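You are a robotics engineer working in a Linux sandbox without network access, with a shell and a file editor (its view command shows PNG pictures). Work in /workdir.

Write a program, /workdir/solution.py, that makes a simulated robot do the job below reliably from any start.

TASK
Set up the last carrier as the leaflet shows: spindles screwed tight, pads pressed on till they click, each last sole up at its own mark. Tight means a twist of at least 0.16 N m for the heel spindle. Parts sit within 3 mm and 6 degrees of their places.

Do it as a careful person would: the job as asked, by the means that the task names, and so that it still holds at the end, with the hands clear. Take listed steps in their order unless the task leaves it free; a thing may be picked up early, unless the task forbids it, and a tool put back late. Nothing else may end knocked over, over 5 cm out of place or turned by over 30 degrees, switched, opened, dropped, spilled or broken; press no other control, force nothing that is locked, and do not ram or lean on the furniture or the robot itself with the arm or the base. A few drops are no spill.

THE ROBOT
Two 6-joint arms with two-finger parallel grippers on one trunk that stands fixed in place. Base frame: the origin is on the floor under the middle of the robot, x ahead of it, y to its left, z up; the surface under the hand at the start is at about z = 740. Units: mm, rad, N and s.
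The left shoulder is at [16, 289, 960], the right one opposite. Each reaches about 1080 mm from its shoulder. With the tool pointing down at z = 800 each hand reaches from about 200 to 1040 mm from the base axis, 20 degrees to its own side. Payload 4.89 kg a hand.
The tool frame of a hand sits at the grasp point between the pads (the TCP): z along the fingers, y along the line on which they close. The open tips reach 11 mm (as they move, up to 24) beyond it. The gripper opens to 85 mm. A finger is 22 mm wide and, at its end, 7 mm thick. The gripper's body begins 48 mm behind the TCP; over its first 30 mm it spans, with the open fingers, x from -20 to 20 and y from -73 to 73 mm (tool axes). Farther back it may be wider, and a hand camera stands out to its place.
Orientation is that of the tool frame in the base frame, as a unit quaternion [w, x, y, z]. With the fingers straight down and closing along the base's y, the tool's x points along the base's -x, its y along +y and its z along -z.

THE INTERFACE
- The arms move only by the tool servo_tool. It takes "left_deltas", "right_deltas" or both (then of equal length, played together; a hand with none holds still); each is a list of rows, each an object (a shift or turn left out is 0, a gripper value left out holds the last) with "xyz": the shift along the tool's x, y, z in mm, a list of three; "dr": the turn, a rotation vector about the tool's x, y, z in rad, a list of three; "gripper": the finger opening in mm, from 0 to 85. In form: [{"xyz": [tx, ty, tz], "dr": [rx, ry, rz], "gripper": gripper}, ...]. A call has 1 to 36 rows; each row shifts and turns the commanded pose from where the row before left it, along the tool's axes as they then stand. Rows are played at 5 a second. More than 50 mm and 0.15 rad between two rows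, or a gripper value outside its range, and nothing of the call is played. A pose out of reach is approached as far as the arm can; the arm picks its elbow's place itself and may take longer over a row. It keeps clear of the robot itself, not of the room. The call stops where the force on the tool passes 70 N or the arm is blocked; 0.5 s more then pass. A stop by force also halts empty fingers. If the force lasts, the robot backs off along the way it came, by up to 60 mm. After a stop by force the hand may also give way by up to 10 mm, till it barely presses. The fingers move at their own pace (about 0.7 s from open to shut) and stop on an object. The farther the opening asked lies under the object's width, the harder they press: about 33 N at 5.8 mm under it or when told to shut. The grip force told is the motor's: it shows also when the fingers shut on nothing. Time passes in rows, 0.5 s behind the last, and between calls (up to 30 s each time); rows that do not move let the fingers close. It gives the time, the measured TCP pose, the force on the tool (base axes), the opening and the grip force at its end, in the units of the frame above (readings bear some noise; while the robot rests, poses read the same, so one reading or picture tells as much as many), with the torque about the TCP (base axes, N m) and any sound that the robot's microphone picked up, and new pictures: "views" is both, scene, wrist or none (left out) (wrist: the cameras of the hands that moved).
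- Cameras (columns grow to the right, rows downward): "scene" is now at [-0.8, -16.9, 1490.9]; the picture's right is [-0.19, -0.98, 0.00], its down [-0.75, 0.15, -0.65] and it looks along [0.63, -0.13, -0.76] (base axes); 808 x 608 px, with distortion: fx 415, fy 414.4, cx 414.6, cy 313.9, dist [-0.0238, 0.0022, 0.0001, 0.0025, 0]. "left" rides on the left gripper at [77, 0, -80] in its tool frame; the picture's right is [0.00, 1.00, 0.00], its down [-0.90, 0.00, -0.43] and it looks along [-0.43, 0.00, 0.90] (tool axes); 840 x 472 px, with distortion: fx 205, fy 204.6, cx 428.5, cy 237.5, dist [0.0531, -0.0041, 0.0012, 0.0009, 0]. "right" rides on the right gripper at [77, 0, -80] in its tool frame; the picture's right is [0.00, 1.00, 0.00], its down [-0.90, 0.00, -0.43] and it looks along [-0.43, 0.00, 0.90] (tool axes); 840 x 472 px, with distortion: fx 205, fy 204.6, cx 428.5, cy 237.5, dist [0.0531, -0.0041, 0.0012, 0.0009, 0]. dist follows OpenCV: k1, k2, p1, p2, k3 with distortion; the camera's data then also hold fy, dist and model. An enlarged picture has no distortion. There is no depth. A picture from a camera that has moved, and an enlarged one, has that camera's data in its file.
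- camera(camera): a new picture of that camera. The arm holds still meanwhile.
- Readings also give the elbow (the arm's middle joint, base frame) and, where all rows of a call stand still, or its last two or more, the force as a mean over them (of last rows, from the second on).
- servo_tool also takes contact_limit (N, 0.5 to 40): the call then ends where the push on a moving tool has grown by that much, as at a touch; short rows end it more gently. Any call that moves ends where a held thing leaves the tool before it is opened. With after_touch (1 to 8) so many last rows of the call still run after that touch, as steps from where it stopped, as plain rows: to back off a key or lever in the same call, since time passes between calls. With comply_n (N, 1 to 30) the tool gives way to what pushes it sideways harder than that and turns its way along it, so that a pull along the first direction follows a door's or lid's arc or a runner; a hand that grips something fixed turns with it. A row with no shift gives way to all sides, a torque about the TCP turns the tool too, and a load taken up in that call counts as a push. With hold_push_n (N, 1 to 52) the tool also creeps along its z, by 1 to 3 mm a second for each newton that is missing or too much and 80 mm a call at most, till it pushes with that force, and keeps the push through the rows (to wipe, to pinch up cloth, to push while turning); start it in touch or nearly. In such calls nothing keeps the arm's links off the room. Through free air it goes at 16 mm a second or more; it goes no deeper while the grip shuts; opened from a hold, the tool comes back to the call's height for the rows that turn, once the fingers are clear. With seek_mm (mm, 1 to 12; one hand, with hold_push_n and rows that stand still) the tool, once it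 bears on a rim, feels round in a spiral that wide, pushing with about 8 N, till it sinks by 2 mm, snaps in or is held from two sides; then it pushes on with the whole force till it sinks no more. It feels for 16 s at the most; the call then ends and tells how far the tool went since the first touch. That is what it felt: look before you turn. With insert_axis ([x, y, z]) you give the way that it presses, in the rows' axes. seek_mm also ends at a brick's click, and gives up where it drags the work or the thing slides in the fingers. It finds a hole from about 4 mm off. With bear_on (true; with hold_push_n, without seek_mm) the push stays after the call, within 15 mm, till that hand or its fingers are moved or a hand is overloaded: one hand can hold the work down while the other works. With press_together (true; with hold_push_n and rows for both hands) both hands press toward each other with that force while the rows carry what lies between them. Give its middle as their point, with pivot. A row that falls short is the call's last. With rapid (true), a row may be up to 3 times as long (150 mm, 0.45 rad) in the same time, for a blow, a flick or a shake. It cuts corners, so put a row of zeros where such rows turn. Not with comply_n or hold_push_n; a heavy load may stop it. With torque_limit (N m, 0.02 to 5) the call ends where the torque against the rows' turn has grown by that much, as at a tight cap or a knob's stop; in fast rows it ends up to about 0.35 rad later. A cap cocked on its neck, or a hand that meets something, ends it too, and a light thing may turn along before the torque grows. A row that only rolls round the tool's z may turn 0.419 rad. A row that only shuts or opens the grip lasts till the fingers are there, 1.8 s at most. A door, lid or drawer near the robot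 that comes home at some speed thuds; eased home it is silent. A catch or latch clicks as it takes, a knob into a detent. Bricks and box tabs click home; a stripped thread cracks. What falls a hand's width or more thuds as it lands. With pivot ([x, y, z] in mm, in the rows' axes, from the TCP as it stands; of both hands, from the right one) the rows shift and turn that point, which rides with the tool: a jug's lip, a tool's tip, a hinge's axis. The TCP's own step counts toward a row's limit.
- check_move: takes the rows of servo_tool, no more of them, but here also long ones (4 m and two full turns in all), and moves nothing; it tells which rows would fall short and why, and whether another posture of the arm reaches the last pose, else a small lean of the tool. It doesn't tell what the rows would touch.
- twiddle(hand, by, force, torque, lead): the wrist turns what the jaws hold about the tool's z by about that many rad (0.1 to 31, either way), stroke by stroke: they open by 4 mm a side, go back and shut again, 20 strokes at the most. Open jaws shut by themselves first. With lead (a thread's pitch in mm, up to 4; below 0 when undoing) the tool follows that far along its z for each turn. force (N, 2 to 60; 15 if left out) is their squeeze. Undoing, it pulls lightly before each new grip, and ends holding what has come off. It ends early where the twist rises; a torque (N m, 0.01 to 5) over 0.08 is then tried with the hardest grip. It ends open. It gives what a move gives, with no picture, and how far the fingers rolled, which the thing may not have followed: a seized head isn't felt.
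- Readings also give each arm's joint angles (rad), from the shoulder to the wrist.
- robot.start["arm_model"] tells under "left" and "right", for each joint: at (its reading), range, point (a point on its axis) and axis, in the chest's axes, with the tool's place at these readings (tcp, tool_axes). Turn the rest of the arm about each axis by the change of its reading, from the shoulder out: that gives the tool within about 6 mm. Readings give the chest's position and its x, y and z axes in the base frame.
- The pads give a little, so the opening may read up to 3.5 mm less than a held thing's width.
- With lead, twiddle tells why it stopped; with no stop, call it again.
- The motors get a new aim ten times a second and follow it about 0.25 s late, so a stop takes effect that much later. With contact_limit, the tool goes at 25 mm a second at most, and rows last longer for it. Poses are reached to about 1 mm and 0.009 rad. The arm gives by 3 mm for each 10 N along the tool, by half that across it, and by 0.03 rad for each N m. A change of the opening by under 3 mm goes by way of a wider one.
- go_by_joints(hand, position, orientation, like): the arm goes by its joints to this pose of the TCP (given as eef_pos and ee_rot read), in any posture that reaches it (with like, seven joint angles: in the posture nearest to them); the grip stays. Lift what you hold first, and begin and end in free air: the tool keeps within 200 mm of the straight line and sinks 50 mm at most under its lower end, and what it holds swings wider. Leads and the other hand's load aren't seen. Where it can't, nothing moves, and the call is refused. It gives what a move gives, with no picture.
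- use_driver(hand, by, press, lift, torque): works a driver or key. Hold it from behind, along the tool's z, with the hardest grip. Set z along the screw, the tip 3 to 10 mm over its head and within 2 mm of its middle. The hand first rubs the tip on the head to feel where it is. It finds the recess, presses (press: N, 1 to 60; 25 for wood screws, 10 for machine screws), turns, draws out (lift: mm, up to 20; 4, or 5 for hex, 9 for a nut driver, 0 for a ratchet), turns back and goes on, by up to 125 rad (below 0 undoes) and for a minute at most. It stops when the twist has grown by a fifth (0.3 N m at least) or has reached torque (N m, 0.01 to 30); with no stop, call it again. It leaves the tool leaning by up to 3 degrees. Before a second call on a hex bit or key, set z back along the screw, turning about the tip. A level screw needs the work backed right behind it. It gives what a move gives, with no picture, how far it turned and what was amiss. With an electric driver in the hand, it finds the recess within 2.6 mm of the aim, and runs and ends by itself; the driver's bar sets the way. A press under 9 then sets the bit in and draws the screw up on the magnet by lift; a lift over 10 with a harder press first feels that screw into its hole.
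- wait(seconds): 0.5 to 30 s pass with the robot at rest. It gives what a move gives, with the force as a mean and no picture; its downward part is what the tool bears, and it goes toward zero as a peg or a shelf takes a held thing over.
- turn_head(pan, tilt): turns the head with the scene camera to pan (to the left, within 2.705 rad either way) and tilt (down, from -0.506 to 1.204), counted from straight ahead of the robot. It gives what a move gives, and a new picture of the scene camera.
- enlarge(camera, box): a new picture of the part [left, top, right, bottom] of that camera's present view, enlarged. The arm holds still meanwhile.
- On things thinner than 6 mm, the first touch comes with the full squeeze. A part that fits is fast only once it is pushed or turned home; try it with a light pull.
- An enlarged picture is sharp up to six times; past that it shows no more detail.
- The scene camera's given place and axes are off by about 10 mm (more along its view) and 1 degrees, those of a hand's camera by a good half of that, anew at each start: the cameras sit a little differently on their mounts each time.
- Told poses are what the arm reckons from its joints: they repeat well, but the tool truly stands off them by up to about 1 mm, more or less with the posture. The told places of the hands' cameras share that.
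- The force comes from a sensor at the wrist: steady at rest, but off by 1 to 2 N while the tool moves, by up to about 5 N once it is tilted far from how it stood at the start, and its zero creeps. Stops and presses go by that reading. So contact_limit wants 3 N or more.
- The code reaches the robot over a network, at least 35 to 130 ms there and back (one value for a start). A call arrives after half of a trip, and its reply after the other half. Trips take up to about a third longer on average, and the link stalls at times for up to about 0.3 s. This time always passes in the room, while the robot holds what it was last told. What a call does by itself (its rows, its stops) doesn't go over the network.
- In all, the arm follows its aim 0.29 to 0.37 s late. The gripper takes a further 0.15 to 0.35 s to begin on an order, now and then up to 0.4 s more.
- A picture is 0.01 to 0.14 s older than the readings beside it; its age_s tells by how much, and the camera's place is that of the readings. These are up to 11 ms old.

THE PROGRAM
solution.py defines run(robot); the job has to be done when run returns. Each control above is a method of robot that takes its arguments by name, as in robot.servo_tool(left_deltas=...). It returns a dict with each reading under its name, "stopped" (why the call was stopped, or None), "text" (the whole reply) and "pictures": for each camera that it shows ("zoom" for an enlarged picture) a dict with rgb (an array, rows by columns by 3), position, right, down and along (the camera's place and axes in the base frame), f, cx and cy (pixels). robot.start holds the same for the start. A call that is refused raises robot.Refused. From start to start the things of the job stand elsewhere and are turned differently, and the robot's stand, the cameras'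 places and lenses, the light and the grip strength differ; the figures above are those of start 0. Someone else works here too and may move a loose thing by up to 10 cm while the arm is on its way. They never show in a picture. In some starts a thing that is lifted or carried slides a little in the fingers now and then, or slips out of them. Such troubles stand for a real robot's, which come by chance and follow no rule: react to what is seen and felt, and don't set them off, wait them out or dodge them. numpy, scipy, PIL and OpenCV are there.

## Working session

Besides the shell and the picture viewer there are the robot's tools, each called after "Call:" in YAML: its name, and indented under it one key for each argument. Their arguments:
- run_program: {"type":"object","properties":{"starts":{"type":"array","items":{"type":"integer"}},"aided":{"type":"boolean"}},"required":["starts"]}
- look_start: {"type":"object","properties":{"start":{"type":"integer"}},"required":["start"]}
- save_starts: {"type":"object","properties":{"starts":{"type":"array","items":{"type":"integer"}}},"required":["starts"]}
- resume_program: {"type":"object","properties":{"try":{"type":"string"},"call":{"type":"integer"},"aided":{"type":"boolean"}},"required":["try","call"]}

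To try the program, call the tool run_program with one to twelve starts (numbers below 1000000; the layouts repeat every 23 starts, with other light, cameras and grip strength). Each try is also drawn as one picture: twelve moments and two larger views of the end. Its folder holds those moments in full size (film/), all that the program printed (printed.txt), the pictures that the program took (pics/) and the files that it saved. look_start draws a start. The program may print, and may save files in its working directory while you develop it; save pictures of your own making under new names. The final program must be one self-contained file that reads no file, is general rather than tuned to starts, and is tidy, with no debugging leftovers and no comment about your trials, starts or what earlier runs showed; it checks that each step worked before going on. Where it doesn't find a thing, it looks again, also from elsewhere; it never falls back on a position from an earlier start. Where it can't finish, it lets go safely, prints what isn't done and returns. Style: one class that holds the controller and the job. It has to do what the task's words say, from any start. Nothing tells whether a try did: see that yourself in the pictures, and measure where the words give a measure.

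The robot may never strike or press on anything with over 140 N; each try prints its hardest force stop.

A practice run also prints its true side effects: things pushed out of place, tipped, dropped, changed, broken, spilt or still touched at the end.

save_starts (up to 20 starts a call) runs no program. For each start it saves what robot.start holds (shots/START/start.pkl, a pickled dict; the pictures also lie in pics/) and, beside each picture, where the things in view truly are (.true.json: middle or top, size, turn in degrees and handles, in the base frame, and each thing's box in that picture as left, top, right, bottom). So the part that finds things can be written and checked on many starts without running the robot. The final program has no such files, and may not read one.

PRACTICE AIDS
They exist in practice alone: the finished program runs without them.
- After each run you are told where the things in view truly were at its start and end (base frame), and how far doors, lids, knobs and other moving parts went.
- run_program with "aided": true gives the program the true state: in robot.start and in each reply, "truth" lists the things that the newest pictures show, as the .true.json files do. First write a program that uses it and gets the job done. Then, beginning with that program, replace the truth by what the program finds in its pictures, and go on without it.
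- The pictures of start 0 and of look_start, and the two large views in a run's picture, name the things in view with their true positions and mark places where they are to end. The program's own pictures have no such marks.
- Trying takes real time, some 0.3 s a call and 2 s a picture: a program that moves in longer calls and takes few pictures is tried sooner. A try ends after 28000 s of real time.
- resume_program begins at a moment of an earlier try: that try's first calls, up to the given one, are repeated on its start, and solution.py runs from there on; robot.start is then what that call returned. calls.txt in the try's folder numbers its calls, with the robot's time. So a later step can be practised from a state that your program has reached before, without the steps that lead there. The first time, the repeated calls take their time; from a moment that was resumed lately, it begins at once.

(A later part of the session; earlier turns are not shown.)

```bash
cd /workdir && cat src/p6_lasts* src/p7_job* src/p9_end*; cat dev/wrap.py dev/d5.py; cat lg
```

```text
    # ---------------------------------------------------------------- lasts

    def backed_off(self, last, grip):
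        """The grip, drawn back till the gripper's body is clear of the last."""
        while self.clearance([grip], hand_boxes(85)[8:], last.rings.reshape(-1, 3)) < 3:
            grip = grip @ pose(p=-1.5 * UP)
        return grip

    def side_grips(self, last, leans):
        """Grips (lean, tool in the last's frame) across sole and instep of a lying last; lean is toward the heel."""
        up = np.sign(last.pose[2, 1])
        for lean, flip in itertools.product(leans, (0, np.pi)):
            R = (rot(up * lean * UP) @ np.array([EX, up * UP, -up * EY]).T
                 @ rot(0.2 * up * max(lean, 0) * EX) @ rot((flip - 0.3 * up) * UP))
            grip = self.backed_off(last, pose(R, [16, 0, -20]))
            if abs(grip[1, 3]) < 7:
                yield lean, grip

    def sole_grips(self, last):
        """Grips (cost, tool in the last's frame) across the waist, from the side of the sole."""
        for x, lean, flip in itertools.product((-28, -36, -44, -52), (0, 0.15, 0.3, 0.45), (0, np.pi)):
            grip = self.backed_off(last, pose(rot(lean * EY) @ rot(flip * UP), [x, 0, -24]))
            yield (BALANCE - x) / 20, grip

    def lifting(self, hand, T, points):
        """The cost of taking or leaving a lying last with the tool at T."""
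        cost = self.strain(hand, T, shifted(T, 55 * UP))
        if cost == np.inf or self.headroom(T, hand_boxes(60)) < 2:
            return np.inf
        return cost + self.crowding(hand, [shifted(T, rise * UP) for rise in (0, 20, 40, 60)], 85, points)

    def hands_apart(self, side, sole):
        """The room between the two grippers while one takes the last from the other."""
        points = filled(np.concatenate([hand_boxes(52), hand_boxes(70)[:8]]), 7)
        way = [inv(side) @ sole @ pose(p=-back * UP) for back in (0, 15, 30, 60)]
        return self.clearance(way, hand_boxes(SOLE_OPENING), points)

    def meeting(self, giver, side, sole, points):
        """The best (cost, pose of the last) at which it can pass from one grip to the other."""
        options, back = [], pose(p=-90 * UP)
        for x, yaw, roll in itertools.product((-330, 0, 330), AROUND[::2], (0, -0.35, 0.35, -0.7, 0.7)):
            last = pose(rot(yaw * UP) @ rot((np.pi + roll) * EX), [x, -40, 215])
            A, B = last @ side, last @ sole
            if A[2, 2] < 0.05 and self.reachable(giver, A) and self.arm_room(giver, [A, A @ back], points) > 10:
                cost = (abs(roll) + 0.5 * (x == 0) + self.strain(giver, A, A @ back, other=B)
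                        + self.strain(OTHER[giver], B, B @ back, other=A))
                options.append((cost, last))
        return cheapest(options)[:2]

    def plan_pass(self, last, seat):
        """The best way for one hand to lift the last and the other to set it on its seat, if there is one."""
        points, options = self.obstacles(last), []
        for giver in HANDS:
            sides = [(abs(lean) + self.lifting(giver, last.pose @ side, points), side)
                     for lean, side in self.side_grips(last, (0, -0.2, -0.4, 0.2))]
            sides = [option for option in sides if option[0] < np.inf]
            soles = [(cost + self.setting(OTHER[giver], last, inv(sole), seat)[0], sole)
                     for cost, sole in (self.sole_grips(last) if sides else ())]
            options += [(a + b, giver, side, sole) for a, side in sides for b, sole in soles if b < np.inf]
        for _, giver, side, sole in sorted(options, key=lambda option: option[0]):
            if self.hands_apart(side, sole) > 5:
                cost, place = self.meeting(giver, side, sole, points)
                if cost < 1.5:
                    return Record(giver=giver, side=side, sole=sole, place=place)
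        return None

    def room_on_mat(self, last, T, points):
        """How far a last that lies at T is from the mat's edges and all else."""
        hull = skin(last, T)[::3]
        plate = outside(apply(inv(self.plate), hull), -PLATE_HALF, PLATE_HALF).min()
        return min(plate, 25 - outside(hull, *MAT_EDGES).max(), points.query(hull, distance_upper_bound=30)[0].min())

    def plan_relay(self, last, seat):
        """A way to lay the last down where it can be passed on from, if there is one."""
        points, start = self.obstacles(last), last.pose
        grips = [(abs(lean) + self.lifting(hand, start @ side, points), hand, side)
                 for lean, side in self.side_grips(last, (0, 0.2, 0.35, 0.5, 0.6, -0.3, -0.5)) for hand in HANDS]
        grips = sorted((grip for grip in grips if grip[0] < np.inf), key=lambda grip: grip[0])[:3]
        tree, options = KDTree(points), []
        for spot, yaw in itertools.product(LAST_SPOTS, AROUND if grips else ()):
            T = lying(spot, yaw, -np.sign(start[2, 1]))
            room = self.room_on_mat(last, T, tree)
            if room > 15:
                options += [(cost + self.lifting(hand, T @ side, points) - room / 50, hand, side, T)
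                            for cost, hand, side in grips]
        for cost, hand, side, T in sorted(options, key=lambda option: option[0]):
            if cost < np.inf and self.plan_pass(moved(last, T), seat):
                return Record(giver=hand, side=side, sole=None, place=T)
        return None

    def heel_grips(self, last):
        """Grips (cost, tool pose) that reach flat over the heel of a lying last, round its waist and instep."""
        up, hull = np.sign(last.pose[2, 1]), skin(last, last.pose)
        for x, yaw, lean in itertools.product((-6, -14, -22), (0.6, 0.75), (0.9, 1.)):
            T = downward(apply(last.pose, [x, 0, -7]), heading(last.pose[:3, 0]) + up * yaw, lean)
            T = T @ pose(rot((np.pi + 0.45 * up) * UP), -8 * UP)
            while self.clearance([T], hand_boxes(85), hull) < 1:
                T = shifted(T, UP)
            yield abs(x + 12) / 20 + abs(yaw - 0.75) + abs(lean - 1), T

    def plan_drag(self, last):
        """The best (cost, hand, grip, pull) for drawing a last toward the arm that is nearest to it."""
        hand = min(HANDS, key=lambda hand: np.linalg.norm(self.root(hand) - last.pose[:3, 3]))
        toward, points = unit((self.root(hand) - last.pose[:3, 3]) * [1, 1, 0]), self.obstacles(last)
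        tree, options = KDTree(points), []
        pulls = [length * level(angle) for angle in AROUND for length in (30, 60, 90, 120)]
        pulls = [pull for pull in pulls if pull @ toward > 15
                 and min(self.room_on_mat(last, shifted(last.pose, s * pull), tree) for s in (0.5, 1)) > 10]
        for (cost, T), pull in itertools.product(self.heel_grips(last), pulls):
            cost += self.strain(hand, T, shifted(T, 55 * UP), shifted(T, pull)) - pull @ toward / 50
            if cost < cheapest(options)[0]:
                way = [shifted(T, share * pull + rise * UP) for share in (0, 0.5, 1) for rise in (-5, 30)]
                options.append((cost + self.crowding(hand, way, 85, points), hand, T, pull))
        return cheapest(options)

    def drag(self, last):
        """Draws a last that is out of reach over the mat by its heel."""
        cost, hand, T, pull = self.plan_drag(last)
        if cost == np.inf:
            raise RuntimeError('the last is out of reach')
        T = self.approach(hand, last, T)
        if T is None:
            return
        self.feel(hand, shifted(T, -6 * UP), 5, step=3)
        self.move(hand, shifted(self.tcp(hand), 3 * UP))
        self.fingers(hand, 63)
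        self.servo(hand, self.rows((self.tcp(hand), shifted(self.tcp(hand), pull)), 6, 1) + [STILL])
        self.fingers(hand, 85)
        self.rise(hand, 50)
        last.pose = shifted(last.pose, pull)
        self.search(last)

    def measure_last(self, hand):
        """Measures with both hands' cameras how this hand holds the last."""
        last, tool = self.load[hand], self.tcp(hand)
        self.require_hold(hand)
        views = [self.look(camera, apply(tool @ last.in_hand, last.middle), 560) for camera in (hand, OTHER[hand])]
        for slides in ([(0, 0)], itertools.product((0, 12, 24), np.linspace(-0.9, 0.9, 13))):
            quality, in_hand = self.sight_load(hand, views, [8, 4, 8, 0.08, 0.15, 0.08], slides, 14., tool[:3, 2])
            if quality > 0.72:
                break
        if quality < 0.5:
            raise RuntimeError('the last is not seen in the hand')
        last.in_hand = in_hand

    def pass_last(self, last):
        """Passes the last from the hand that lifted it to the other, which takes it from the sole."""
        way = last.way
        giver, taker = way.giver, OTHER[way.giver]
        self.park(taker)
        self.travel(giver, way.place @ inv(last.in_hand))
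        self.require_hold(giver)
        self.travel(taker, way.place @ way.sole @ pose(p=-80 * UP), grip=SOLE_OPENING)
        self.measure_last(giver)
        if self.hands_apart(inv(last.in_hand), way.sole) < 0:
            raise RuntimeError('the last has slid too far to be passed on')
        grip = self.tcp(giver) @ last.in_hand @ way.sole
        backs = [back for back in (70, 55) if self.reachable(taker, grip @ pose(p=-back * UP))][:1] + [40]
        self.move(taker, *(grip @ pose(p=-back * UP) for back in backs), step=15)
        if self.feel(taker, grip, 6) or not self.gripping(last, self.fingers(taker, last.width - 12)):
            raise RuntimeError('the other hand did not get hold of the last')
        last.in_hand = inv(self.tcp(taker)) @ self.tcp(giver) @ last.in_hand
        self.load = {giver: None, taker: last}
        self.fingers(giver, 70)
        self.move(giver, self.tcp(giver) @ pose(p=-90 * UP), step=15)
        self.fingers(giver, 85)
        self.measure_last(taker)

    def bring_last(self, last, spindle, seat):
        """Gets the last sole up into the hand that can set it on the spindle, and gives that hand."""
        for _ in range(16):
            hand = self.holder(last)
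            if hand is None:
                last.way = self.plan_pass(last, spindle.pose @ seat) or self.plan_relay(last, spindle.pose @ seat)
                if last.way is None:
                    self.drag(last)
                    continue
                if last.way.sole is not None:
                    self.inspect(OTHER[last.way.giver], spindle, spindle.pose @ seat @ last.way.sole)
                self.pick(last.way.giver, last, last.pose @ last.way.side)
            elif hand != last.way.giver:
                self.park(OTHER[hand])
                return hand
            elif last.way.sole is None:
                self.lay_down(hand, last.way.place)
            else:
                self.pass_last(last)
        raise RuntimeError('the last cannot be brought within reach')

    def inspect(self, hand, part, T):
        """Fits a part on the plate in a view from over the tool pose T."""
        self.hover(hand, T, 50, 85)
        self.relocate(part, self.view_of(hand, part))

    def thread_on(self, hand, T):
        """Lowers the held last over its spindle, giving way to the side where it binds."""
        depth, misses, spot = self.load[hand].depth, [], T
        self.move(hand, shifted(T, (depth + 4) * UP), step=4)
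        free = self.force(hand)
        for tries in range(24):
            self.feel(hand, spot, 4 + tries / 4, step=1.2)
            self.require_hold(hand)
            here = self.tcp(hand)
            entered = depth - (here - T)[2, 3]
            if entered > 24:
                return
            if entered > 2.5:
                push = (self.force(hand) - free) * [1, 1, 0]
                give = 0.7 * push / max(1.5, np.linalg.norm(push))
                spot = shifted(T, (here - T)[:3, 3] * [1, 1, 0] + give)
                self.move(hand, shifted(spot, (depth - entered) * UP))
            else:
                misses.append(here[:3, 3])
                spot = self.likeliest(T, misses)
                self.move(hand, shifted(here, 4 * UP), shifted(spot, (depth - entered + 4) * UP), step=4)
        raise RuntimeError('the last does not go on its spindle')

    def set_last(self):
        """Sets the last that is in hand, or else the nearest free one, on its spindle."""
        def remoteness(part):
            return self.holder(part) is None, min(np.linalg.norm(self.root(hand) - part.pose[:3, 3]) for hand in HANDS)

        last = min((part for part in self.parts if part.kind == 'last' and not part.placed), key=remoteness)
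        spindle = self.placed_at('spindle', last.column, SPINDLE_ROW)
        R = self.plate[:3, :3] @ np.array([EY, EX, -UP]).T
        seat = inv(pose(spindle.pose[:3, :3])) @ pose(R, LAST_SEAT * UP - R @ last.thimble)
        hand = self.bring_last(last, spindle, seat)
        T = self.line_up(hand, spindle, seat)
        self.thread_on(hand, shifted(T, 0.8 * self.plate[:3, 1]))
        self.press(hand, T, 10)
        return self.let_go(hand, spindle.pose @ seat)

    def seat_last(self, last):
        """Presses a last home on its spindle, and sets it straight where it sits askew."""
        hand, pin, down = last.hand, apply(last.seat, last.thimble), False
        for allowed in np.array([1, 1, 1.4, 1.8]) * ASKEW:
            down = down or self.press_on(hand, apply(last.seat, HEEL), (12, 20, 32), lambda height: height < 2)
            self.confirm(last)
            askew, rise = rotvec(last.pose @ inv(last.seat))[2], apply(last.pose, last.thimble)[2] - pin[2]
            down = down and rise < 2.5
            if down and abs(askew) < allowed:
                return
            grip = last.pose @ inv(last.in_hand)
            beyond = pose(rot(-ASKEW * np.clip(askew / ASKEW, -1, 1) * UP), pin) @ pose(p=-pin)
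            self.move(hand, shifted(grip, 50 * UP), grip=SOLE_OPENING)
            self.feel(hand, grip, 6)
            self.fingers(hand, last.width - 8)
            self.move(hand, shifted(beyond @ last.seat @ inv(last.in_hand), rise * UP), turn=0.03)
            self.fingers(hand, SOLE_OPENING)
        raise RuntimeError('the last does not sit right on its spindle')

    # ---------------------------------------------------------------- the job

    def put_back(self, hand):
        """Sets a part down where it was taken from; a last that is sole up, where there is room."""
        part = self.load[hand]
        if part.kind != 'last' or hand == part.way.giver:
            return self.lay_down(hand, part.source)
        tree = KDTree(self.obstacles())
        places = (pose(rot(yaw * UP) @ rot((np.pi + roll) * EX), [*spot, MAT + THIMBLE[2]])
                  for spot, yaw, roll in itertools.product(LAST_SPOTS, AROUND[::2], (0.3, -0.3)))
        self.lay_down(hand, min(places, key=lambda T: self.strain(hand, T @ inv(part.in_hand))
                                - self.room_on_mat(part, T, tree)))
        part.lost = True

    def free_hands(self):
        """Notes what has slipped out of the fingers, and draws the hands back from the work and each other."""
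        for hand in sorted(HANDS, key=lambda hand: self.load[hand] is not None):
            part, T = self.load[hand], self.tcp(hand)
            if part is not None and not self.gripping(part, self.fingers(hand, part.width - 12)):
                part.pose, part.lost, self.load[hand] = T @ part.in_hand, True, None
            if self.load[hand] is None and not self.parked(hand):
                self.fingers(hand, self.opening(hand) + 16)
            if T[2, 3] < 170 or self.load[hand] is None and self.load[OTHER[hand]] and not self.parked(hand):
                away = UP if T[2, 3] < 170 else -T[:3, 2]
                self.servo(hand, self.rows((T, shifted(T, 80 * away)), 5, 1), contact_limit=15)

    def take_stock(self, part):
        """Sorts things out after a trouble; tells whether the part, if one was set, is still in its place."""
        self.free_hands()
        for hand in HANDS:
            if self.load[hand] and len(self.troubles) % 2 == 0:
                self.put_back(hand)
        self.follow_plate()
        if part is not None and part.placed:
            view = self.view_from_above(apply(part.pose, part.middle), 260, 400, len(self.troubles))
            part.lost = not self.seen_at(part, part.pose, view)
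        for stray in self.parts:
            if stray.lost:
                self.search(stray)
        if part is not None and part.placed:
            self.hover(part.hand, part.grip, 60, 60)
        return part is not None and part.placed

    def attempt(self, bring, finish):
        """Brings a part to its seat and finishes it there, taking stock and going on after a trouble."""
        self.troubles, part = [], None
        while True:
            try:
                if not (self.troubles and self.take_stock(part)):
                    part = bring()
                return finish(part)
            except self.mishaps as trouble:
                self.troubles.append(str(trouble))
                if len(self.troubles) == 10 or self.troubles[-5:].count(str(trouble)) == 5:
                    raise

    def steps(self):
        """The leaflet's steps as (name, bring, finish)."""
        rows = (('heel spindle', self.set_spindle, self.screw_home), ('toe post', self.set_post, self.confirm),
                ('toe pad', self.set_pad, self.click_home))
        return ([(f'{name} {number}', partial(bring, column), finish)
                 for name, bring, finish in rows for number, column in enumerate(COLUMNS, 1)]
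                + [('lot tag', self.set_tag, self.confirm)]
                + [(f'last {number}', self.set_last, self.seat_last) for number in range(1, 5)])

    def prepare(self):
        self.find_plate()
        self.survey(self.calibrate('left') + self.calibrate('right'))

    def withdraw(self):
        """Puts down what the hands still hold, and takes them away from the bench."""
        chores = [self.free_hands] + [partial(self.put_back, hand) for hand in HANDS if self.load[hand]]
        for chore in chores + [partial(self.park, hand) for hand in HANDS]:
            try:
                chore()
            except self.mishaps as trouble:
                print(f'While withdrawing: {trouble}.')

    def work(self):
        steps = self.steps()
        try:
            self.prepare()
            while steps:
                self.attempt(*steps[0][1:])
                steps.pop(0)
            print('The carrier is set up.')
        except self.mishaps as trouble:
            print(f'Stopped because {trouble}. Not done: {", ".join(step[0] for step in steps)}.')
        self.withdraw()


def run(robot):
    LastCarrierJob(robot).work()


import pickle, time, traceback
np.set_printoptions(precision=2, suppress=True, linewidth=170)
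class Dev(LastCarrierJob):
    count = 0
    def log(self, *a):
        with open('log.txt', 'a') as f: print(f"{self.state['clock']:7.1f}", *a, file=f)
    def call(self, control, **kw):
        r = super().call(control, **kw); Dev.count += 1
        if r.get('truth'): self.truth = r['truth']
        if control == 'servo_tool':
            h = 'left' if 'left_deltas' in kw else 'right'; T = self.tcp(h)
            extra = [l[:200] for l in r['text'].split('\n') if not l.startswith(('left_', 'right_', 'chest', 'head', 'clock', 'truth')) and 'joints allow' not in l]
            import sys; who = [f.name for f in traceback.extract_stack()[:-1] if f.name not in ('servo', 'call')][-3:]
            self.log(Dev.count, '/'.join(who), h[0], len(kw[h + '_deltas']), {k: v for k, v in kw.items() if 'deltas' not in k} or '', T[:3, 3], 'F', (np.array(r.get(h + '_mean force', r[h + '_contact_force'])) @ self.frame[h][:3, :3]).round(1), 'M', (np.array(r[h + '_moment']) @ self.frame[h][:3, :3]), 'w', r[h + '_opening'], r[h + '_gripper_force'], *extra)
        return r
    def feasible(self, hand, poses):
        ok = super().feasible(hand, poses); Dev.count += 1
        if not ok: self.log(Dev.count, 'INFEASIBLE', hand, len(poses), poses[-1][:3, 3])
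        return ok
    def borne_out(self, part, view):
        m = apply(part.pose, part.middle); ok = super().borne_out(part, view); self.log(Dev.count, 'BORNE', part.kind, ok, m, apply(part.pose, part.middle), part.pose[:3, 2], f'{LastCarrierJob.fit(self, moved(part, part.pose), [self.last_view], RIGID, 2):.2f}'); return ok
    def look(self, camera, point=None, span=None):
        v = super().look(camera, point, span); who = '/'.join([f.name for f in traceback.extract_stack()[:-1]][-2:])
        d = {k: x for k, x in vars(v).items() if k != 'rgb'}; d['raw'] = cv2.imencode('.jpg', v.raw, [1, 97])[1]; d.update(who=who, point=point, gains=self.gains[camera], truth=getattr(self, 'truth', None), frame=self.frame[camera])
        pickle.dump(d, open(f'view_{Dev.count:04d}.pkl', 'wb')); self.log(Dev.count, 'look', camera, who); v.n = Dev.count; self.last_view = v
        return v
    def fit(self, part, views, slack, reach=6., axes=None):
        T0 = part.pose; q = super().fit(part, views, slack, reach, axes); who = [f.name for f in traceback.extract_stack()[:-1]]
        if 'discover' not in who and who[-1] != 'sight_load':
            self.log('  fit', who[-1], part.kind, f'{q:.2f}', part.pose[:3, 3], 'moved', apply(part.pose, part.middle) - apply(T0, part.middle), rotvec(part.pose @ inv(T0)))
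            self.fits.append((getattr(views[0], 'n', 0), who[-1], part.kind, part.colour, getattr(part, 'foot', None), part.pose, q)); pickle.dump(self.fits, open('fits.pkl', 'wb'))
        return q
    fits = []
    def sight_load(self, hand, views, *a, **k):
        q, T = super().sight_load(hand, views, *a, **k); part = self.load[hand]; start = part.in_hand
        self.log('  sight', traceback.extract_stack()[-2].name, part.kind, f'{q:.2f}', 'in tool', T[:3, 3], 'moved', apply(T, part.middle) - apply(start, part.middle), rotvec(T @ inv(start)))
        self.fits.append((getattr(views[0], 'n', 0), 'sight', part.kind, part.colour, getattr(part, 'foot', None), self.tcp(hand) @ T, q)); pickle.dump(self.fits, open('fits.pkl', 'wb'))
        return q, T
    def save(self, name):
        d = {k: v for k, v in vars(self).items() if k not in ('robot', 'state')}
        pickle.dump((Dev.count, d), open(f'state_{name}.pkl', 'wb')); self.log('SAVED', name, 'at call', Dev.count); print(name, Dev.count, round(self.state['clock']), end='; ')
    def restore(self, path):
        Dev.count, d = pickle.load(open(path, 'rb')); vars(self).update(d)
        for p in self.parts:
            n = new_part(p.kind, p.pose, p.colour, getattr(p, 'foot', None)); vars(p).update({k: v for k, v in vars(n).items() if k not in ('placed', 'lost')})
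class Full(Dev):
    done = 0
    def prepare(self):
        super().prepare(); self.save('0')
    def attempt(self, bring, finish):
        def guard(f):
            def g(*a):
                try: return f(*a)
                except Exception as e:
                    print(f'[step {self.done + 1} call {Dev.count}: {str(e)[:110]}]'); self.log('TROUBLE', traceback.format_exc()); raise
            return g
        self.take_stock = guard(partial(Dev.take_stock, self))
        try: super().attempt(guard(bring), guard(finish))
        finally: del self.take_stock
        self.done += 1; self.save(str(self.done))
    def search(self, part):
        self.log('SEARCH', part.kind, part.pose[:3, 3]); super().search(part); self.log('FOUND', part.pose[:3, 3], part.pose[:3, 2])
    def save(self, name):
        d = {k: v for k, v in vars(self).items() if k not in ('robot', 'state', 'mishaps', 'troubles', 'take_stock', 'last_view')}
        pickle.dump((Dev.count, d), open(f'state_{name}.pkl', 'wb')); self.log('SAVED', name, 'at call', Dev.count)
    def withdraw(self):
        try:
            if not any(self.load.values()):
                for x in (-104, 104): self.view_from_above(np.array([x, 0, 60.]), 300, 420)
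        except Exception as e: print('final views', e)
        super().withdraw()
def run(robot):
    j = Full(robot); t = time.time(); j.work(); print('clock', round(j.state['clock']), 'wall', round(time.time() - t))
#!/usr/bin/env python3
import sys,re
run,a,b=sys.argv[1],int(sys.argv[2]),int(sys.argv[3]); pat=sys.argv[4] if len(sys.argv)>4 else ''; mom=len(sys.argv)>5
n=0
for l in open(f'/workdir/runs/{run}/log.txt'):
    m=re.match(r'\s*[\d.]+ (\d+) ',l)
    if m: n=int(m.group(1))
    if not a<=n<=b or not re.match(r'\s*[\d.]+ ',l): continue
    if pat.startswith('!'):
        if re.search(pat[1:],l): continue
    elif pat and not re.search(pat,l): continue
    l=re.sub(r'^\s*[\d.]+ ','',l.rstrip()); l=re.sub(r'\w+/(\w+/\w+) ',r'\1 ',l)
    l=re.sub(r'stopped in row (\d+) \(\w+ hand\): the force on the tool changed by as much as was asked.*?(?=heard|the \w+ tool went|$)',r'TOUCH\1 ',l)
    l=re.sub(r", 'insert_axis': \[.*?\]",'',l); l=l.replace("'contact_limit': ",'')
    if not mom: l=re.sub(r' M \[.*?\]','',l)
    l=re.sub(r'(-?\d+\.\d\d+)(?=[^\]]*\] F)',lambda m:f'{float(m.group(1)):.1f}',l)
    l=re.sub(r'-0\.(?=[ \]])','0',l); l=re.sub(r'(\d)\.(?=[ \]])',r'\1',l); l=re.sub(r' +',' ',l).replace('[ ','[').replace(' ]',']')
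    print(l[:260])
```

```bash
cd /workdir && ls runs | tail -15 && ls dev && cat dev/t1.py dev/t2.py dev/f2.py dev/f4.py dev/u.py
```

```text
019_start3
019_start5
019_start7
019_start9
020_start2
021_start1
021_start10
021_start11
021_start2
021_start3
021_start4
021_start5
021_start6
021_start8
021_start9
a1.py
a10.py
a11.py
a2.py
a3.py
a4.py
a5.py
a6.py
a7.py
a8.py
a9.py
an.py
b1.py
b2.py
b3.py
b4.py
b5.py
c1.py
c2.py
c3.py
c4.py
cal.py
cal004.pkl
cal005.pkl
d1.py
d2.py
d3.py
d4.py
d5.py
dry.py
e1.py
e2.py
e3.py
e4.py
e5.py
e6.py
ed.py
f1.py
f2.py
f3.py
f4.py
f5.py
fitlast.py
hull.pkl
hull2.pkl
lastmasks.pkl
lastmodel.pkl
lastviews.pkl
lib.py
s2.py
t0.py
t1.py
t10.py
t11.py
t2.py
t3.py
t4.py
t5.py
t6.py
t7.py
t8.py
t9.py
u.py
v1.py
v2.py
v3.py
v4.py
v5.py
wrap.py
import re,sys,glob
for run in sys.argv[1:]:
    cur=None
    for l in open(f'/workdir/runs/{run}/log.txt'):
        v=[list(map(float,m.split())) for m in re.findall(r'\[([-\d. e]+)\]',l)]
        if 'sight measure_last' in l: m=v[0]; qs=[]
        if 'sight check_hold last' in l: qs.append(l.split()[4])
        if 'thread_on/force' in l and cur is None: cur=f"{run[4:]} g{m[0]:.0f} q{'/'.join(qs)} at({v[0][0]:.1f},{v[0][1]:.1f},{v[0][2]:.0f}):"; p0=v[0]; f0=v[1]; n=0
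        if cur is None: continue
        if 'thread_on/feel' in l:
            n+=1
            if n<5: cur+=f" z{v[0][2]:.0f}({v[0][0]-p0[0]:.1f},{v[0][1]-p0[1]:.1f})F({v[1][0]-f0[0]:.0f},{v[1][1]-f0[1]:.0f}){'T' if 'stopped' in l else ''}"
        if 'press/feel' in l: cur+=f" n{n} P z{v[0][2]:.0f}({v[0][0]-p0[0]:.1f},{v[0][1]-p0[1]:.1f})F({v[1][0]-f0[0]:.0f},{v[1][1]-f0[1]:.0f},{v[1][2]-f0[2]:.0f}){'T' if 'stopped' in l else ''}"
        if 'press_on/feel' in l: cur+=f" H{v[0][2]:.0f}"
        if 'fit seen_at last' in l: print(cur,f"yaw {v[2][2]}"); cur=None
        elif 'TROUBLE' in l: print(cur,'FAIL'); cur=None
from u import *
run=sys.argv[1]; name=sys.argv[2]; prev=None
for f in sorted(glob.glob(f'/workdir/runs/{run}/view_*.pkl')):
    v=Record(**pickle.load(open(f,'rb'))); n=int(f[-8:-4])
    if n<int(sys.argv[3]): continue
    pl=[t for t in v.truth if t['name']=='carrier plate']
    if pl: P=pose(rot(np.radians(pl[0]['yaw'])*UP),pl[0]['centre'][:2]+[761])
    s=[(apply(inv(P),t['centre']).round(1).tolist(),round(t['yaw']-pl[0]['yaw']) if pl else 0,t['tilt']) for t in v.truth if name in t['name']]
    if s and s!=prev: print(n,v.who,s); prev=s
from u import *
run=sys.argv[1]; ns=list(map(int,sys.argv[2:])); fits=pickle.load(open(f'/workdir/runs/{run}/fits.pkl','rb')); j=fake()
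V={v.n:v for v in views(run) if v.n in ns}; out=[]
for n in ns:
    im=bgr(V[n].rgb); last={}
    for f in fits:
        if f[0]==n: last[f[1]]=f
    for f in last.values(): draw(im,j,new_part(f[2],f[5],f[3],f[4] or 'R'),V[n])
    out.append(label(cv2.resize(im,(560,315),interpolation=cv2.INTER_AREA),f'{n} '+' '.join(f'{f[2]} {f[6]:.2f}' for f in last.values())))
while len(out)%2: out.append(out[0]*0)
cv2.imwrite('/tmp/a.png',np.vstack([np.hstack(out[i:i+2]) for i in range(0,len(out),2)]))
from u import *
run=sys.argv[1]; ns=list(map(int,sys.argv[2:])); fits=pickle.load(open(f'/workdir/runs/{run}/fits.pkl','rb')); j=fake()
V={v.n:v for v in views(run) if v.n in ns}; out=[]
for n in ns:
    fs=[f for f in fits if f[0]==n]
    fs=[f for f in fs if f[1]=='sight'] or fs[-3:]
    for f in fs:
        out.append(label(crop(j,new_part(f[2],f[5],f[3],f[4] or 'R'),V[n],330),f'{n} {f[1]} {f[2]} {f[6]:.2f}'))
while len(out)%4: out.append(out[0]*0)
cv2.imwrite('/tmp/a.png',np.vstack([np.hstack(out[i:i+4]) for i in range(0,len(out),4)]))
import sys, glob, pickle; sys.path[:0]=['/workdir']
from job import *
from mont import mont
np.set_printoptions(precision=2, suppress=True, linewidth=170)
def bgr(a): return np.ascontiguousarray(np.clip(a,0,255).astype(np.uint8)[...,::-1])
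def fake(n=2):
    class R: start=pickle.load(open(f'/workdir/shots/{n}/start.pkl','rb')); Refused=NotImplementedError
    return LastCarrierJob(R)
def views(run,who=''):
    out=[]
    for f in sorted(glob.glob(f'/workdir/runs/{run}/view_*.pkl')):
        v=Record(**pickle.load(open(f,'rb')))
        if who not in v.who: continue
        v.raw=cv2.imdecode(v.raw,1); v.rgb=cv2.GaussianBlur(v.raw.astype(np.float32),(0,0),0.7)*v.gains; v.n=int(f[-8:-4]); v.run=run; out.append(screens(v))
    return out
def state(run,name):
    j=fake(int(run.split('start')[1])%23 if int(run.split('start')[1])%23<12 else 2); vars(j).update(pickle.load(open(f'/workdir/runs/{run}/state_{name}.pkl','rb'))[1])
    return j
def dots(im,uv,c=(0,0,255),r=1):
    for u in np.reshape(uv,(-1,2)):
        if np.abs(u).max()<5000: cv2.circle(im,(int(round(u[0]*8)),int(round(u[1]*8))),r*8,c,1,cv2.LINE_AA,3)
    return im
def truthT(v,name):
    return [(t,apply(inv(v.frame),t['centre'])) for t in v.truth if name in t['name']]
def screens(v):
    v.screens=[(inv(v.pose)@inv(v.frame)@T,hand_boxes(o)) for T,o in v.hands.values()]; return v
def draw(im,j,part,v,c=(0,255,0),s=1):
    e=j.contour(part,part.pose,v); ok=j.in_sight(v,e.at)
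    for p in project(v,e.at[ok])*s+(s-1)/2: cv2.circle(im,(int(round(p[0])),int(round(p[1]))),0,c,-1)
    return im
def crop(j,part,v,size=240,half=None):
    uv=project(v,apply(part.pose,part.rings.reshape(-1,3))); c=(uv.min(0)+uv.max(0))/2; h=half or np.ptp(uv,axis=0).max()*0.65+5; s=size/2/h
    M=np.array([[s,0,size/2-s*c[0]],[0,s,size/2-s*c[1]]]); im=cv2.warpAffine(bgr(v.rgb*(150/max(np.percentile(v.rgb,80),40))),M,(size,size),flags=cv2.INTER_CUBIC)
    e=j.contour(part,part.pose,v); ok=j.in_sight(v,e.at)
    for p in project(v,e.at[ok])@M[:,:2].T+M[:,2]: cv2.circle(im,(int(round(p[0])),int(round(p[1]))),0,(0,255,0),-1)
    return im
def label(im,t): cv2.putText(im,t,(3,12),0,0.42,(255,255,255),1); return im
STANDS={0:(760,-146,-134),1:(797,-33,-135),2:(690,-68,-135),3:(832,-68,-135),5:(797,-104,-135),7:(486,490,-90),9:(726,-104,-135)}
def put(j,h,T):
    B=j.frame[h]@T; x,y,z,w=Rotation.from_matrix(B[:3,:3]).as_quat(); j.state[h+'_eef_pos']=B[:3,3]; j.state[h+'_ee_rot']=[w,x,y,z]
def bench(n,pads=((-206,-204),(-121,-204),(199,-157),(130,-177))):
    j=fake(); x,y,a=STANDS[n] if n in STANDS else n; j.frame={k:pose(rot(np.radians(a)*UP),[x,y,761]) for k in j.frame}; j.plate=np.eye(4); j.parts=[]
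    for h in HANDS: put(j,h,j.parking_pose(h))
    for x in (260,320,380,440): j.parts+=[new_part('spindle',pose(p=[-x,-182,8])),new_part('post',pose(p=[x,-182,8]))]
    j.parts+=[new_part('pad',pose(p=[*p,-12])) for p in pads]+[new_part('tag',pose(p=[0,-182.5,2]))]
    for c,f,x in (('blue','L',-410),('yellow','L',-280),('blue','R',280),('yellow','R',410)): j.parts.append(new_part('last',lying((x,4.5),np.radians(98 if f=='R' else 82),1 if f=='R' else -1),c,f))
    for p,x in zip(j.parts[-4:],(52,-156,156,-52)): p.column=x
    j.fixtures=[block(110,18,-12,8)+[s*350,-182,0] for s in (1,-1)]+[block(28,12,-12,2)+[0,-182,0]]
    return j
def desc(T): return f'tilt {np.arccos(-T[2,2].clip(-1,1)):.2f} yaw {np.degrees(heading(-T[:3,0])):.0f}'
```

```bash
cd /workdir && python3 dev/t1.py runs/021_* 2>&1 | cut -c1-250 | head -70
```

```text
Traceback (most recent call last):
  File "/workdir/dev/t1.py", line 4, in <module>
    for l in open(f'/workdir/runs/{run}/log.txt'):
             ~~~~^^^^^^^^^^^^^^^^^^^^^^^^^^^^^^^^
FileNotFoundError: [Errno 2] No such file or directory: '/workdir/runs/runs/021_start1/log.txt'
```

```bash
cd /workdir && python3 dev/t1.py $(ls runs | grep ^021) 2>&1 | cut -c1-250 | head -70; ls runs/021_start10 | grep -v view_ | tr '\n' ' '
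```

```text
start1 g-25 q0.80/0.81 at(-51.4,-9.9,152): z129(-0.9,-0.8)F(-1,-0)T z108(-1.0,-1.8)F(-3,-0) n2 P z105(-1.1,-1.8)F(-2,-1,6) H153 yaw 0.01
start1 g-25 q0.73/0.84 at(155.8,-8.6,150): z133(-0.6,-0.7)F(-1,0)T z103(-0.8,-1.2)F(-2,-1) n2 P z103(-0.7,-1.1)F(-3,-1,6) H153 yaw 0.0
start1 g-23 q0.68/0.71 at(-157.3,-7.5,150): z141(0.6,-0.3)F(0,0)T z108(1.0,-0.9)F(2,1)T n2 P z104(0.8,-1.0)F(3,1,9) H153 yaw 0.0
start1 g-24 q0.74/0.69 at(51.2,-7.3,150): z107(0.6,-0.3)F(1,-0) z104(0.8,-0.2)F(0,0) n2 P z104(0.8,-0.1)F(1,-2,6) H153 yaw -0.0
start10 g-24 q0.67/0.70 at(-51.5,-10.6,149): z137(-0.4,-0.5)F(-2,-0)T z104(-1.3,-1.3)F(-3,-1) n2 P z103(-1.1,-1.8)F(-2,-5,5) H152 yaw 0.0
start10 g-25 q0.62/0.66 at(156.6,-8.9,149): z131(-0.9,-0.2)F(-1,0)T z111(-1.4,-0.8)F(-2,-0)T n2 P z102(-0.7,-0.8)F(-2,1,3) H153 yaw 0.01
start10 g-47 q0.67/0.69 at(-155.5,-34.4,149): z129(-0.4,0.4)F(-1,1)T z114(-0.6,1.1)F(-0,0)T n2 P z113(-0.6,0.9)F(-1,1,0)T H152 yaw -0.08
start11 g-24 q0.86 at(-51.8,-10.7,150): z114(-0.9,-0.9)F(-1,0)T n1 P z105(-0.4,-1.0)F(-2,-6,4) H152 yaw 0.0
start11 g-24 q0.90 at(155.8,-9.2,150): z107(0.1,-0.3)F(-1,2) z104(-0.1,-0.2)F(0,1)T n2 P z104(-0.1,0.1)F(1,5,5) H153 yaw 0.0
start11 g-25 q0.89 at(-155.9,-12.4,150): z106(0.0,-0.4)F(0,-0) z104(-0.3,-0.9)F(0,-2) n2 P z103(-0.4,-1.0)F(-0,-5,6) H152 yaw -0.0
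start11 g-25 q0.80 at(51.7,-10.4,150): z110(0.3,1.8)F(-0,-2)T n1 P z109(0.3,1.7)F(0,-2,0)T H152 yaw 0.12
start2 g-23 q0.93 at(-50.8,-11.3,148): z139(-1.4,0.6)F(-3,1)T z130(-1.9,0.8)F(-4,1)T z102(-2.2,0.2)F(-3,1) n3 P z102(-2.2,0.4)F(-3,-0,5) H153 yaw -0.01
start2 g-25 q0.74/0.82 at(157.6,-10.6,150): z140(-0.6,1.9)F(-1,3)T z138(-0.9,3.8)F(-1,4)T z137(-1.4,5.1)F(-1,5)T z119(-1.5,5.7)F(-2,1)T n4 P z118(-1.6,6.2)F(-3,0,1)T H174 H154 yaw -0.08
start2 g-31 q0.87 at(-153.9,-20.0,149): z140(-0.6,0.4)F(-2,-0)T z129(-1.4,0.7)F(-2,-1)T z112(-1.1,0.7)F(-1,1)T n3 P z108(-1.6,0.3)F(-0,-1,-2)T H155 yaw 0.01
start2 g-25 q0.73/0.75 at(52.8,-10.7,151): z107(0.8,1.5)F(-0,-0) z105(0.6,1.6)F(0,-2)T n2 P z104(0.6,1.3)F(-0,-2,0)T H153 yaw 0.0
start4 g-25 q0.75/0.74 at(-52.0,-11.2,149): z106(-0.4,-0.4)F(-4,0) z103(-0.4,-0.4)F(-5,-1) n2 P z102(-0.5,-0.5)F(-3,-1,3) H153 yaw 0.0
start4 g-24 q0.40/0.56/0.58/0.59 at(156.7,-9.3,148): z143(-1.0,0.4)F(-2,0)T z142(0.7,1.6)F(0,3)T z141(0.1,0.2)F(-1,2)T z139(-0.3,1.2)F(-0,3)T FAIL
start4 g-24 q0.40/0.56/0.58/0.59/0.14/0.42 at(156.4,-9.0,147): z135(-0.5,1.1)F(0,1)T z134(-0.3,1.8)F(-0,0)T z133(-0.9,1.3)F(0,1)T z132(-0.6,2.1)F(-1,0)T FAIL
start4 g-25 q0.74/0.79 at(155.4,-8.9,149): z107(0.7,0.0)F(-4,0) z103(0.6,-0.1)F(-4,-0) n2 P z102(0.5,0.5)F(-4,3,4) H153 yaw 0.0
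start4 g-24 q0.65/0.66 at(-156.7,-10.2,150): z107(0.8,-0.8)F(-1,0) z104(0.9,-1.8)F(0,-2)T n2 P z103(0.9,-1.8)F(1,-8,7) H153 yaw -0.0
start4 g-25 q0.53/0.63 at(50.9,-9.5,150): z105(1.1,-0.7)F(-0,-0) z103(0.9,-0.5)F(-0,-0) n2 P z103(0.9,-0.5)F(-0,-2,4) H153 yaw -0.01
start5 g-26 q0.65/0.75 at(-51.8,-12.5,148): z105(0.2,-0.9)F(1,-0) z103(0.5,-0.9)F(-1,2) n2 P z103(0.5,-0.8)F(-1,1,6) H152 yaw -0.01
start5 g-25 q0.49/0.61 at(155.8,-9.6,148): z104(0.4,0.1)F(0,0) z102(0.4,0.0)F(-0,2) n2 P z101(0.5,0.5)F(-1,2,4) H153 yaw -0.0
start5 g-24 q0.32/0.41 at(-155.8,-10.4,151): z126(0.1,1.1)F(0,2)T z125(0.6,1.8)F(-1,2)T z124(0.4,2.7)F(0,3)T z125(0.5,2.9)F(0,1)T FAIL
start5 g-24 q0.32/0.41/0.11/0.46 at(-155.4,-10.6,151): z137(0.1,-0.2)F(1,1)T z137(0.3,0.2)F(0,0)T z136(0.4,0.0)F(1,0)T z136(0.6,0.4)F(0,0)T FAIL
start5 g-33 q0.61/0.70 at(-154.7,-20.9,150): z130(-1.1,0.3)F(-2,2)T z105(-1.6,0.6)F(-3,2) n2 P z102(-1.3,0.6)F(-2,-1,-0) H152 yaw -0.01
start5 g-25 q0.41/0.59/0.65/0.60 at(52.2,-10.2,150): z116(0.8,2.2)F(0,-1)T n1 P z115(0.6,2.9)F(1,-3,-0)T H169 H153 yaw 0.08
start6 g-26 q0.35/0.50 at(-51.5,-12.3,151): z125(0.2,-0.5)F(-2,1)T z123(-0.4,0.2)F(-0,-0)T n2 P z122(-0.1,-0.2)F(0,-2,0)T H168 H153 yaw 0.03
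start6 g-25 q0.63/0.73 at(155.4,-10.4,149): z105(0.8,-0.1)F(-0,1) z103(0.2,0.4)F(-0,1) n2 P z102(0.4,0.7)F(0,4,4) H153 yaw 0.01
start6 g-25 q0.68/0.72 at(-155.6,-11.0,150): z106(0.3,-1.0)F(1,0) z103(0.4,-0.9)F(-0,-0) n2 P z103(0.4,-0.8)F(1,-1,8) H153 yaw -0.0
start6 g-24 q0.55/0.58 at(53.1,-8.2,150): z106(-0.6,-1.4)F(0,-0) z103(-0.4,-1.6)F(1,1) n2 P z103(-0.4,-1.2)F(-0,2,6) H153 yaw -0.0
start8 g-24 q0.88 at(-52.0,-9.4,151): z121(-0.0,-1.3)F(-1,-1)T n1 P z104(0.3,-1.3)F(-2,0,4) H152 yaw 0.0
start8 g-22 q0.81 at(158.7,-7.1,151): z109(-1.6,1.2)F(0,-0) z105(-1.4,0.8)F(0,-1) n2 P z105(-1.6,0.8)F(1,-6,6) H153 yaw -0.0
start8 g-31 q0.66/0.67 at(-157.0,-17.6,150): z138(1.4,-0.3)F(1,-0)T z105(1.5,-0.8)F(-0,-2)T n2 P z103(1.3,-1.6)F(1,-1,9) H154 yaw 0.0
start8 g-25 q0.66/0.71 at(52.3,-9.2,150): z104(0.5,-0.9)F(1,0)T n1 P z102(0.4,-0.3)F(1,3,0) H153 yaw 0.0
start9 g-25 q0.89 at(-52.8,-12.0,151): z107(-0.4,-0.7)F(-0,-0) z104(-0.5,-1.3)F(-0,-3) n2 P z104(-0.3,-1.4)F(-1,-6,9) H152 yaw 0.0
start9 g-24 q0.80 at(156.2,-8.7,149): z105(-1.1,0.1)F(0,-0) z103(-0.8,-0.2)F(-0,-2) n2 P z103(-0.6,-0.6)F(-0,-3,7) H152 yaw 0.0
start9 g-24 q0.82 at(-156.4,-11.0,149): z108(0.3,0.2)F(-1,0) z105(0.3,-0.4)F(-1,-1) n2 P z103(0.4,-1.6)F(0,-1,1)T H152 yaw 0.0
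start9 g-25 q0.68/0.71 at(51.7,-9.6,150): z106(-0.2,-0.9)F(0,0) z104(-0.2,-1.2)F(2,1) n2 P z103(0.0,-0.9)F(2,2,6) H152 yaw -0.0
calls.txt film film.png fits.pkl log.txt pics printed.txt solution.py state_0.pkl state_1.pkl state_10.pkl state_11.pkl state_12.pkl state_13.pkl state_14.pkl state_15.pkl state_2.pkl state_3.pkl state_4.pkl state_5.pkl state_6.pkl state_7.pkl state_8.pkl state_9.pkl 
```

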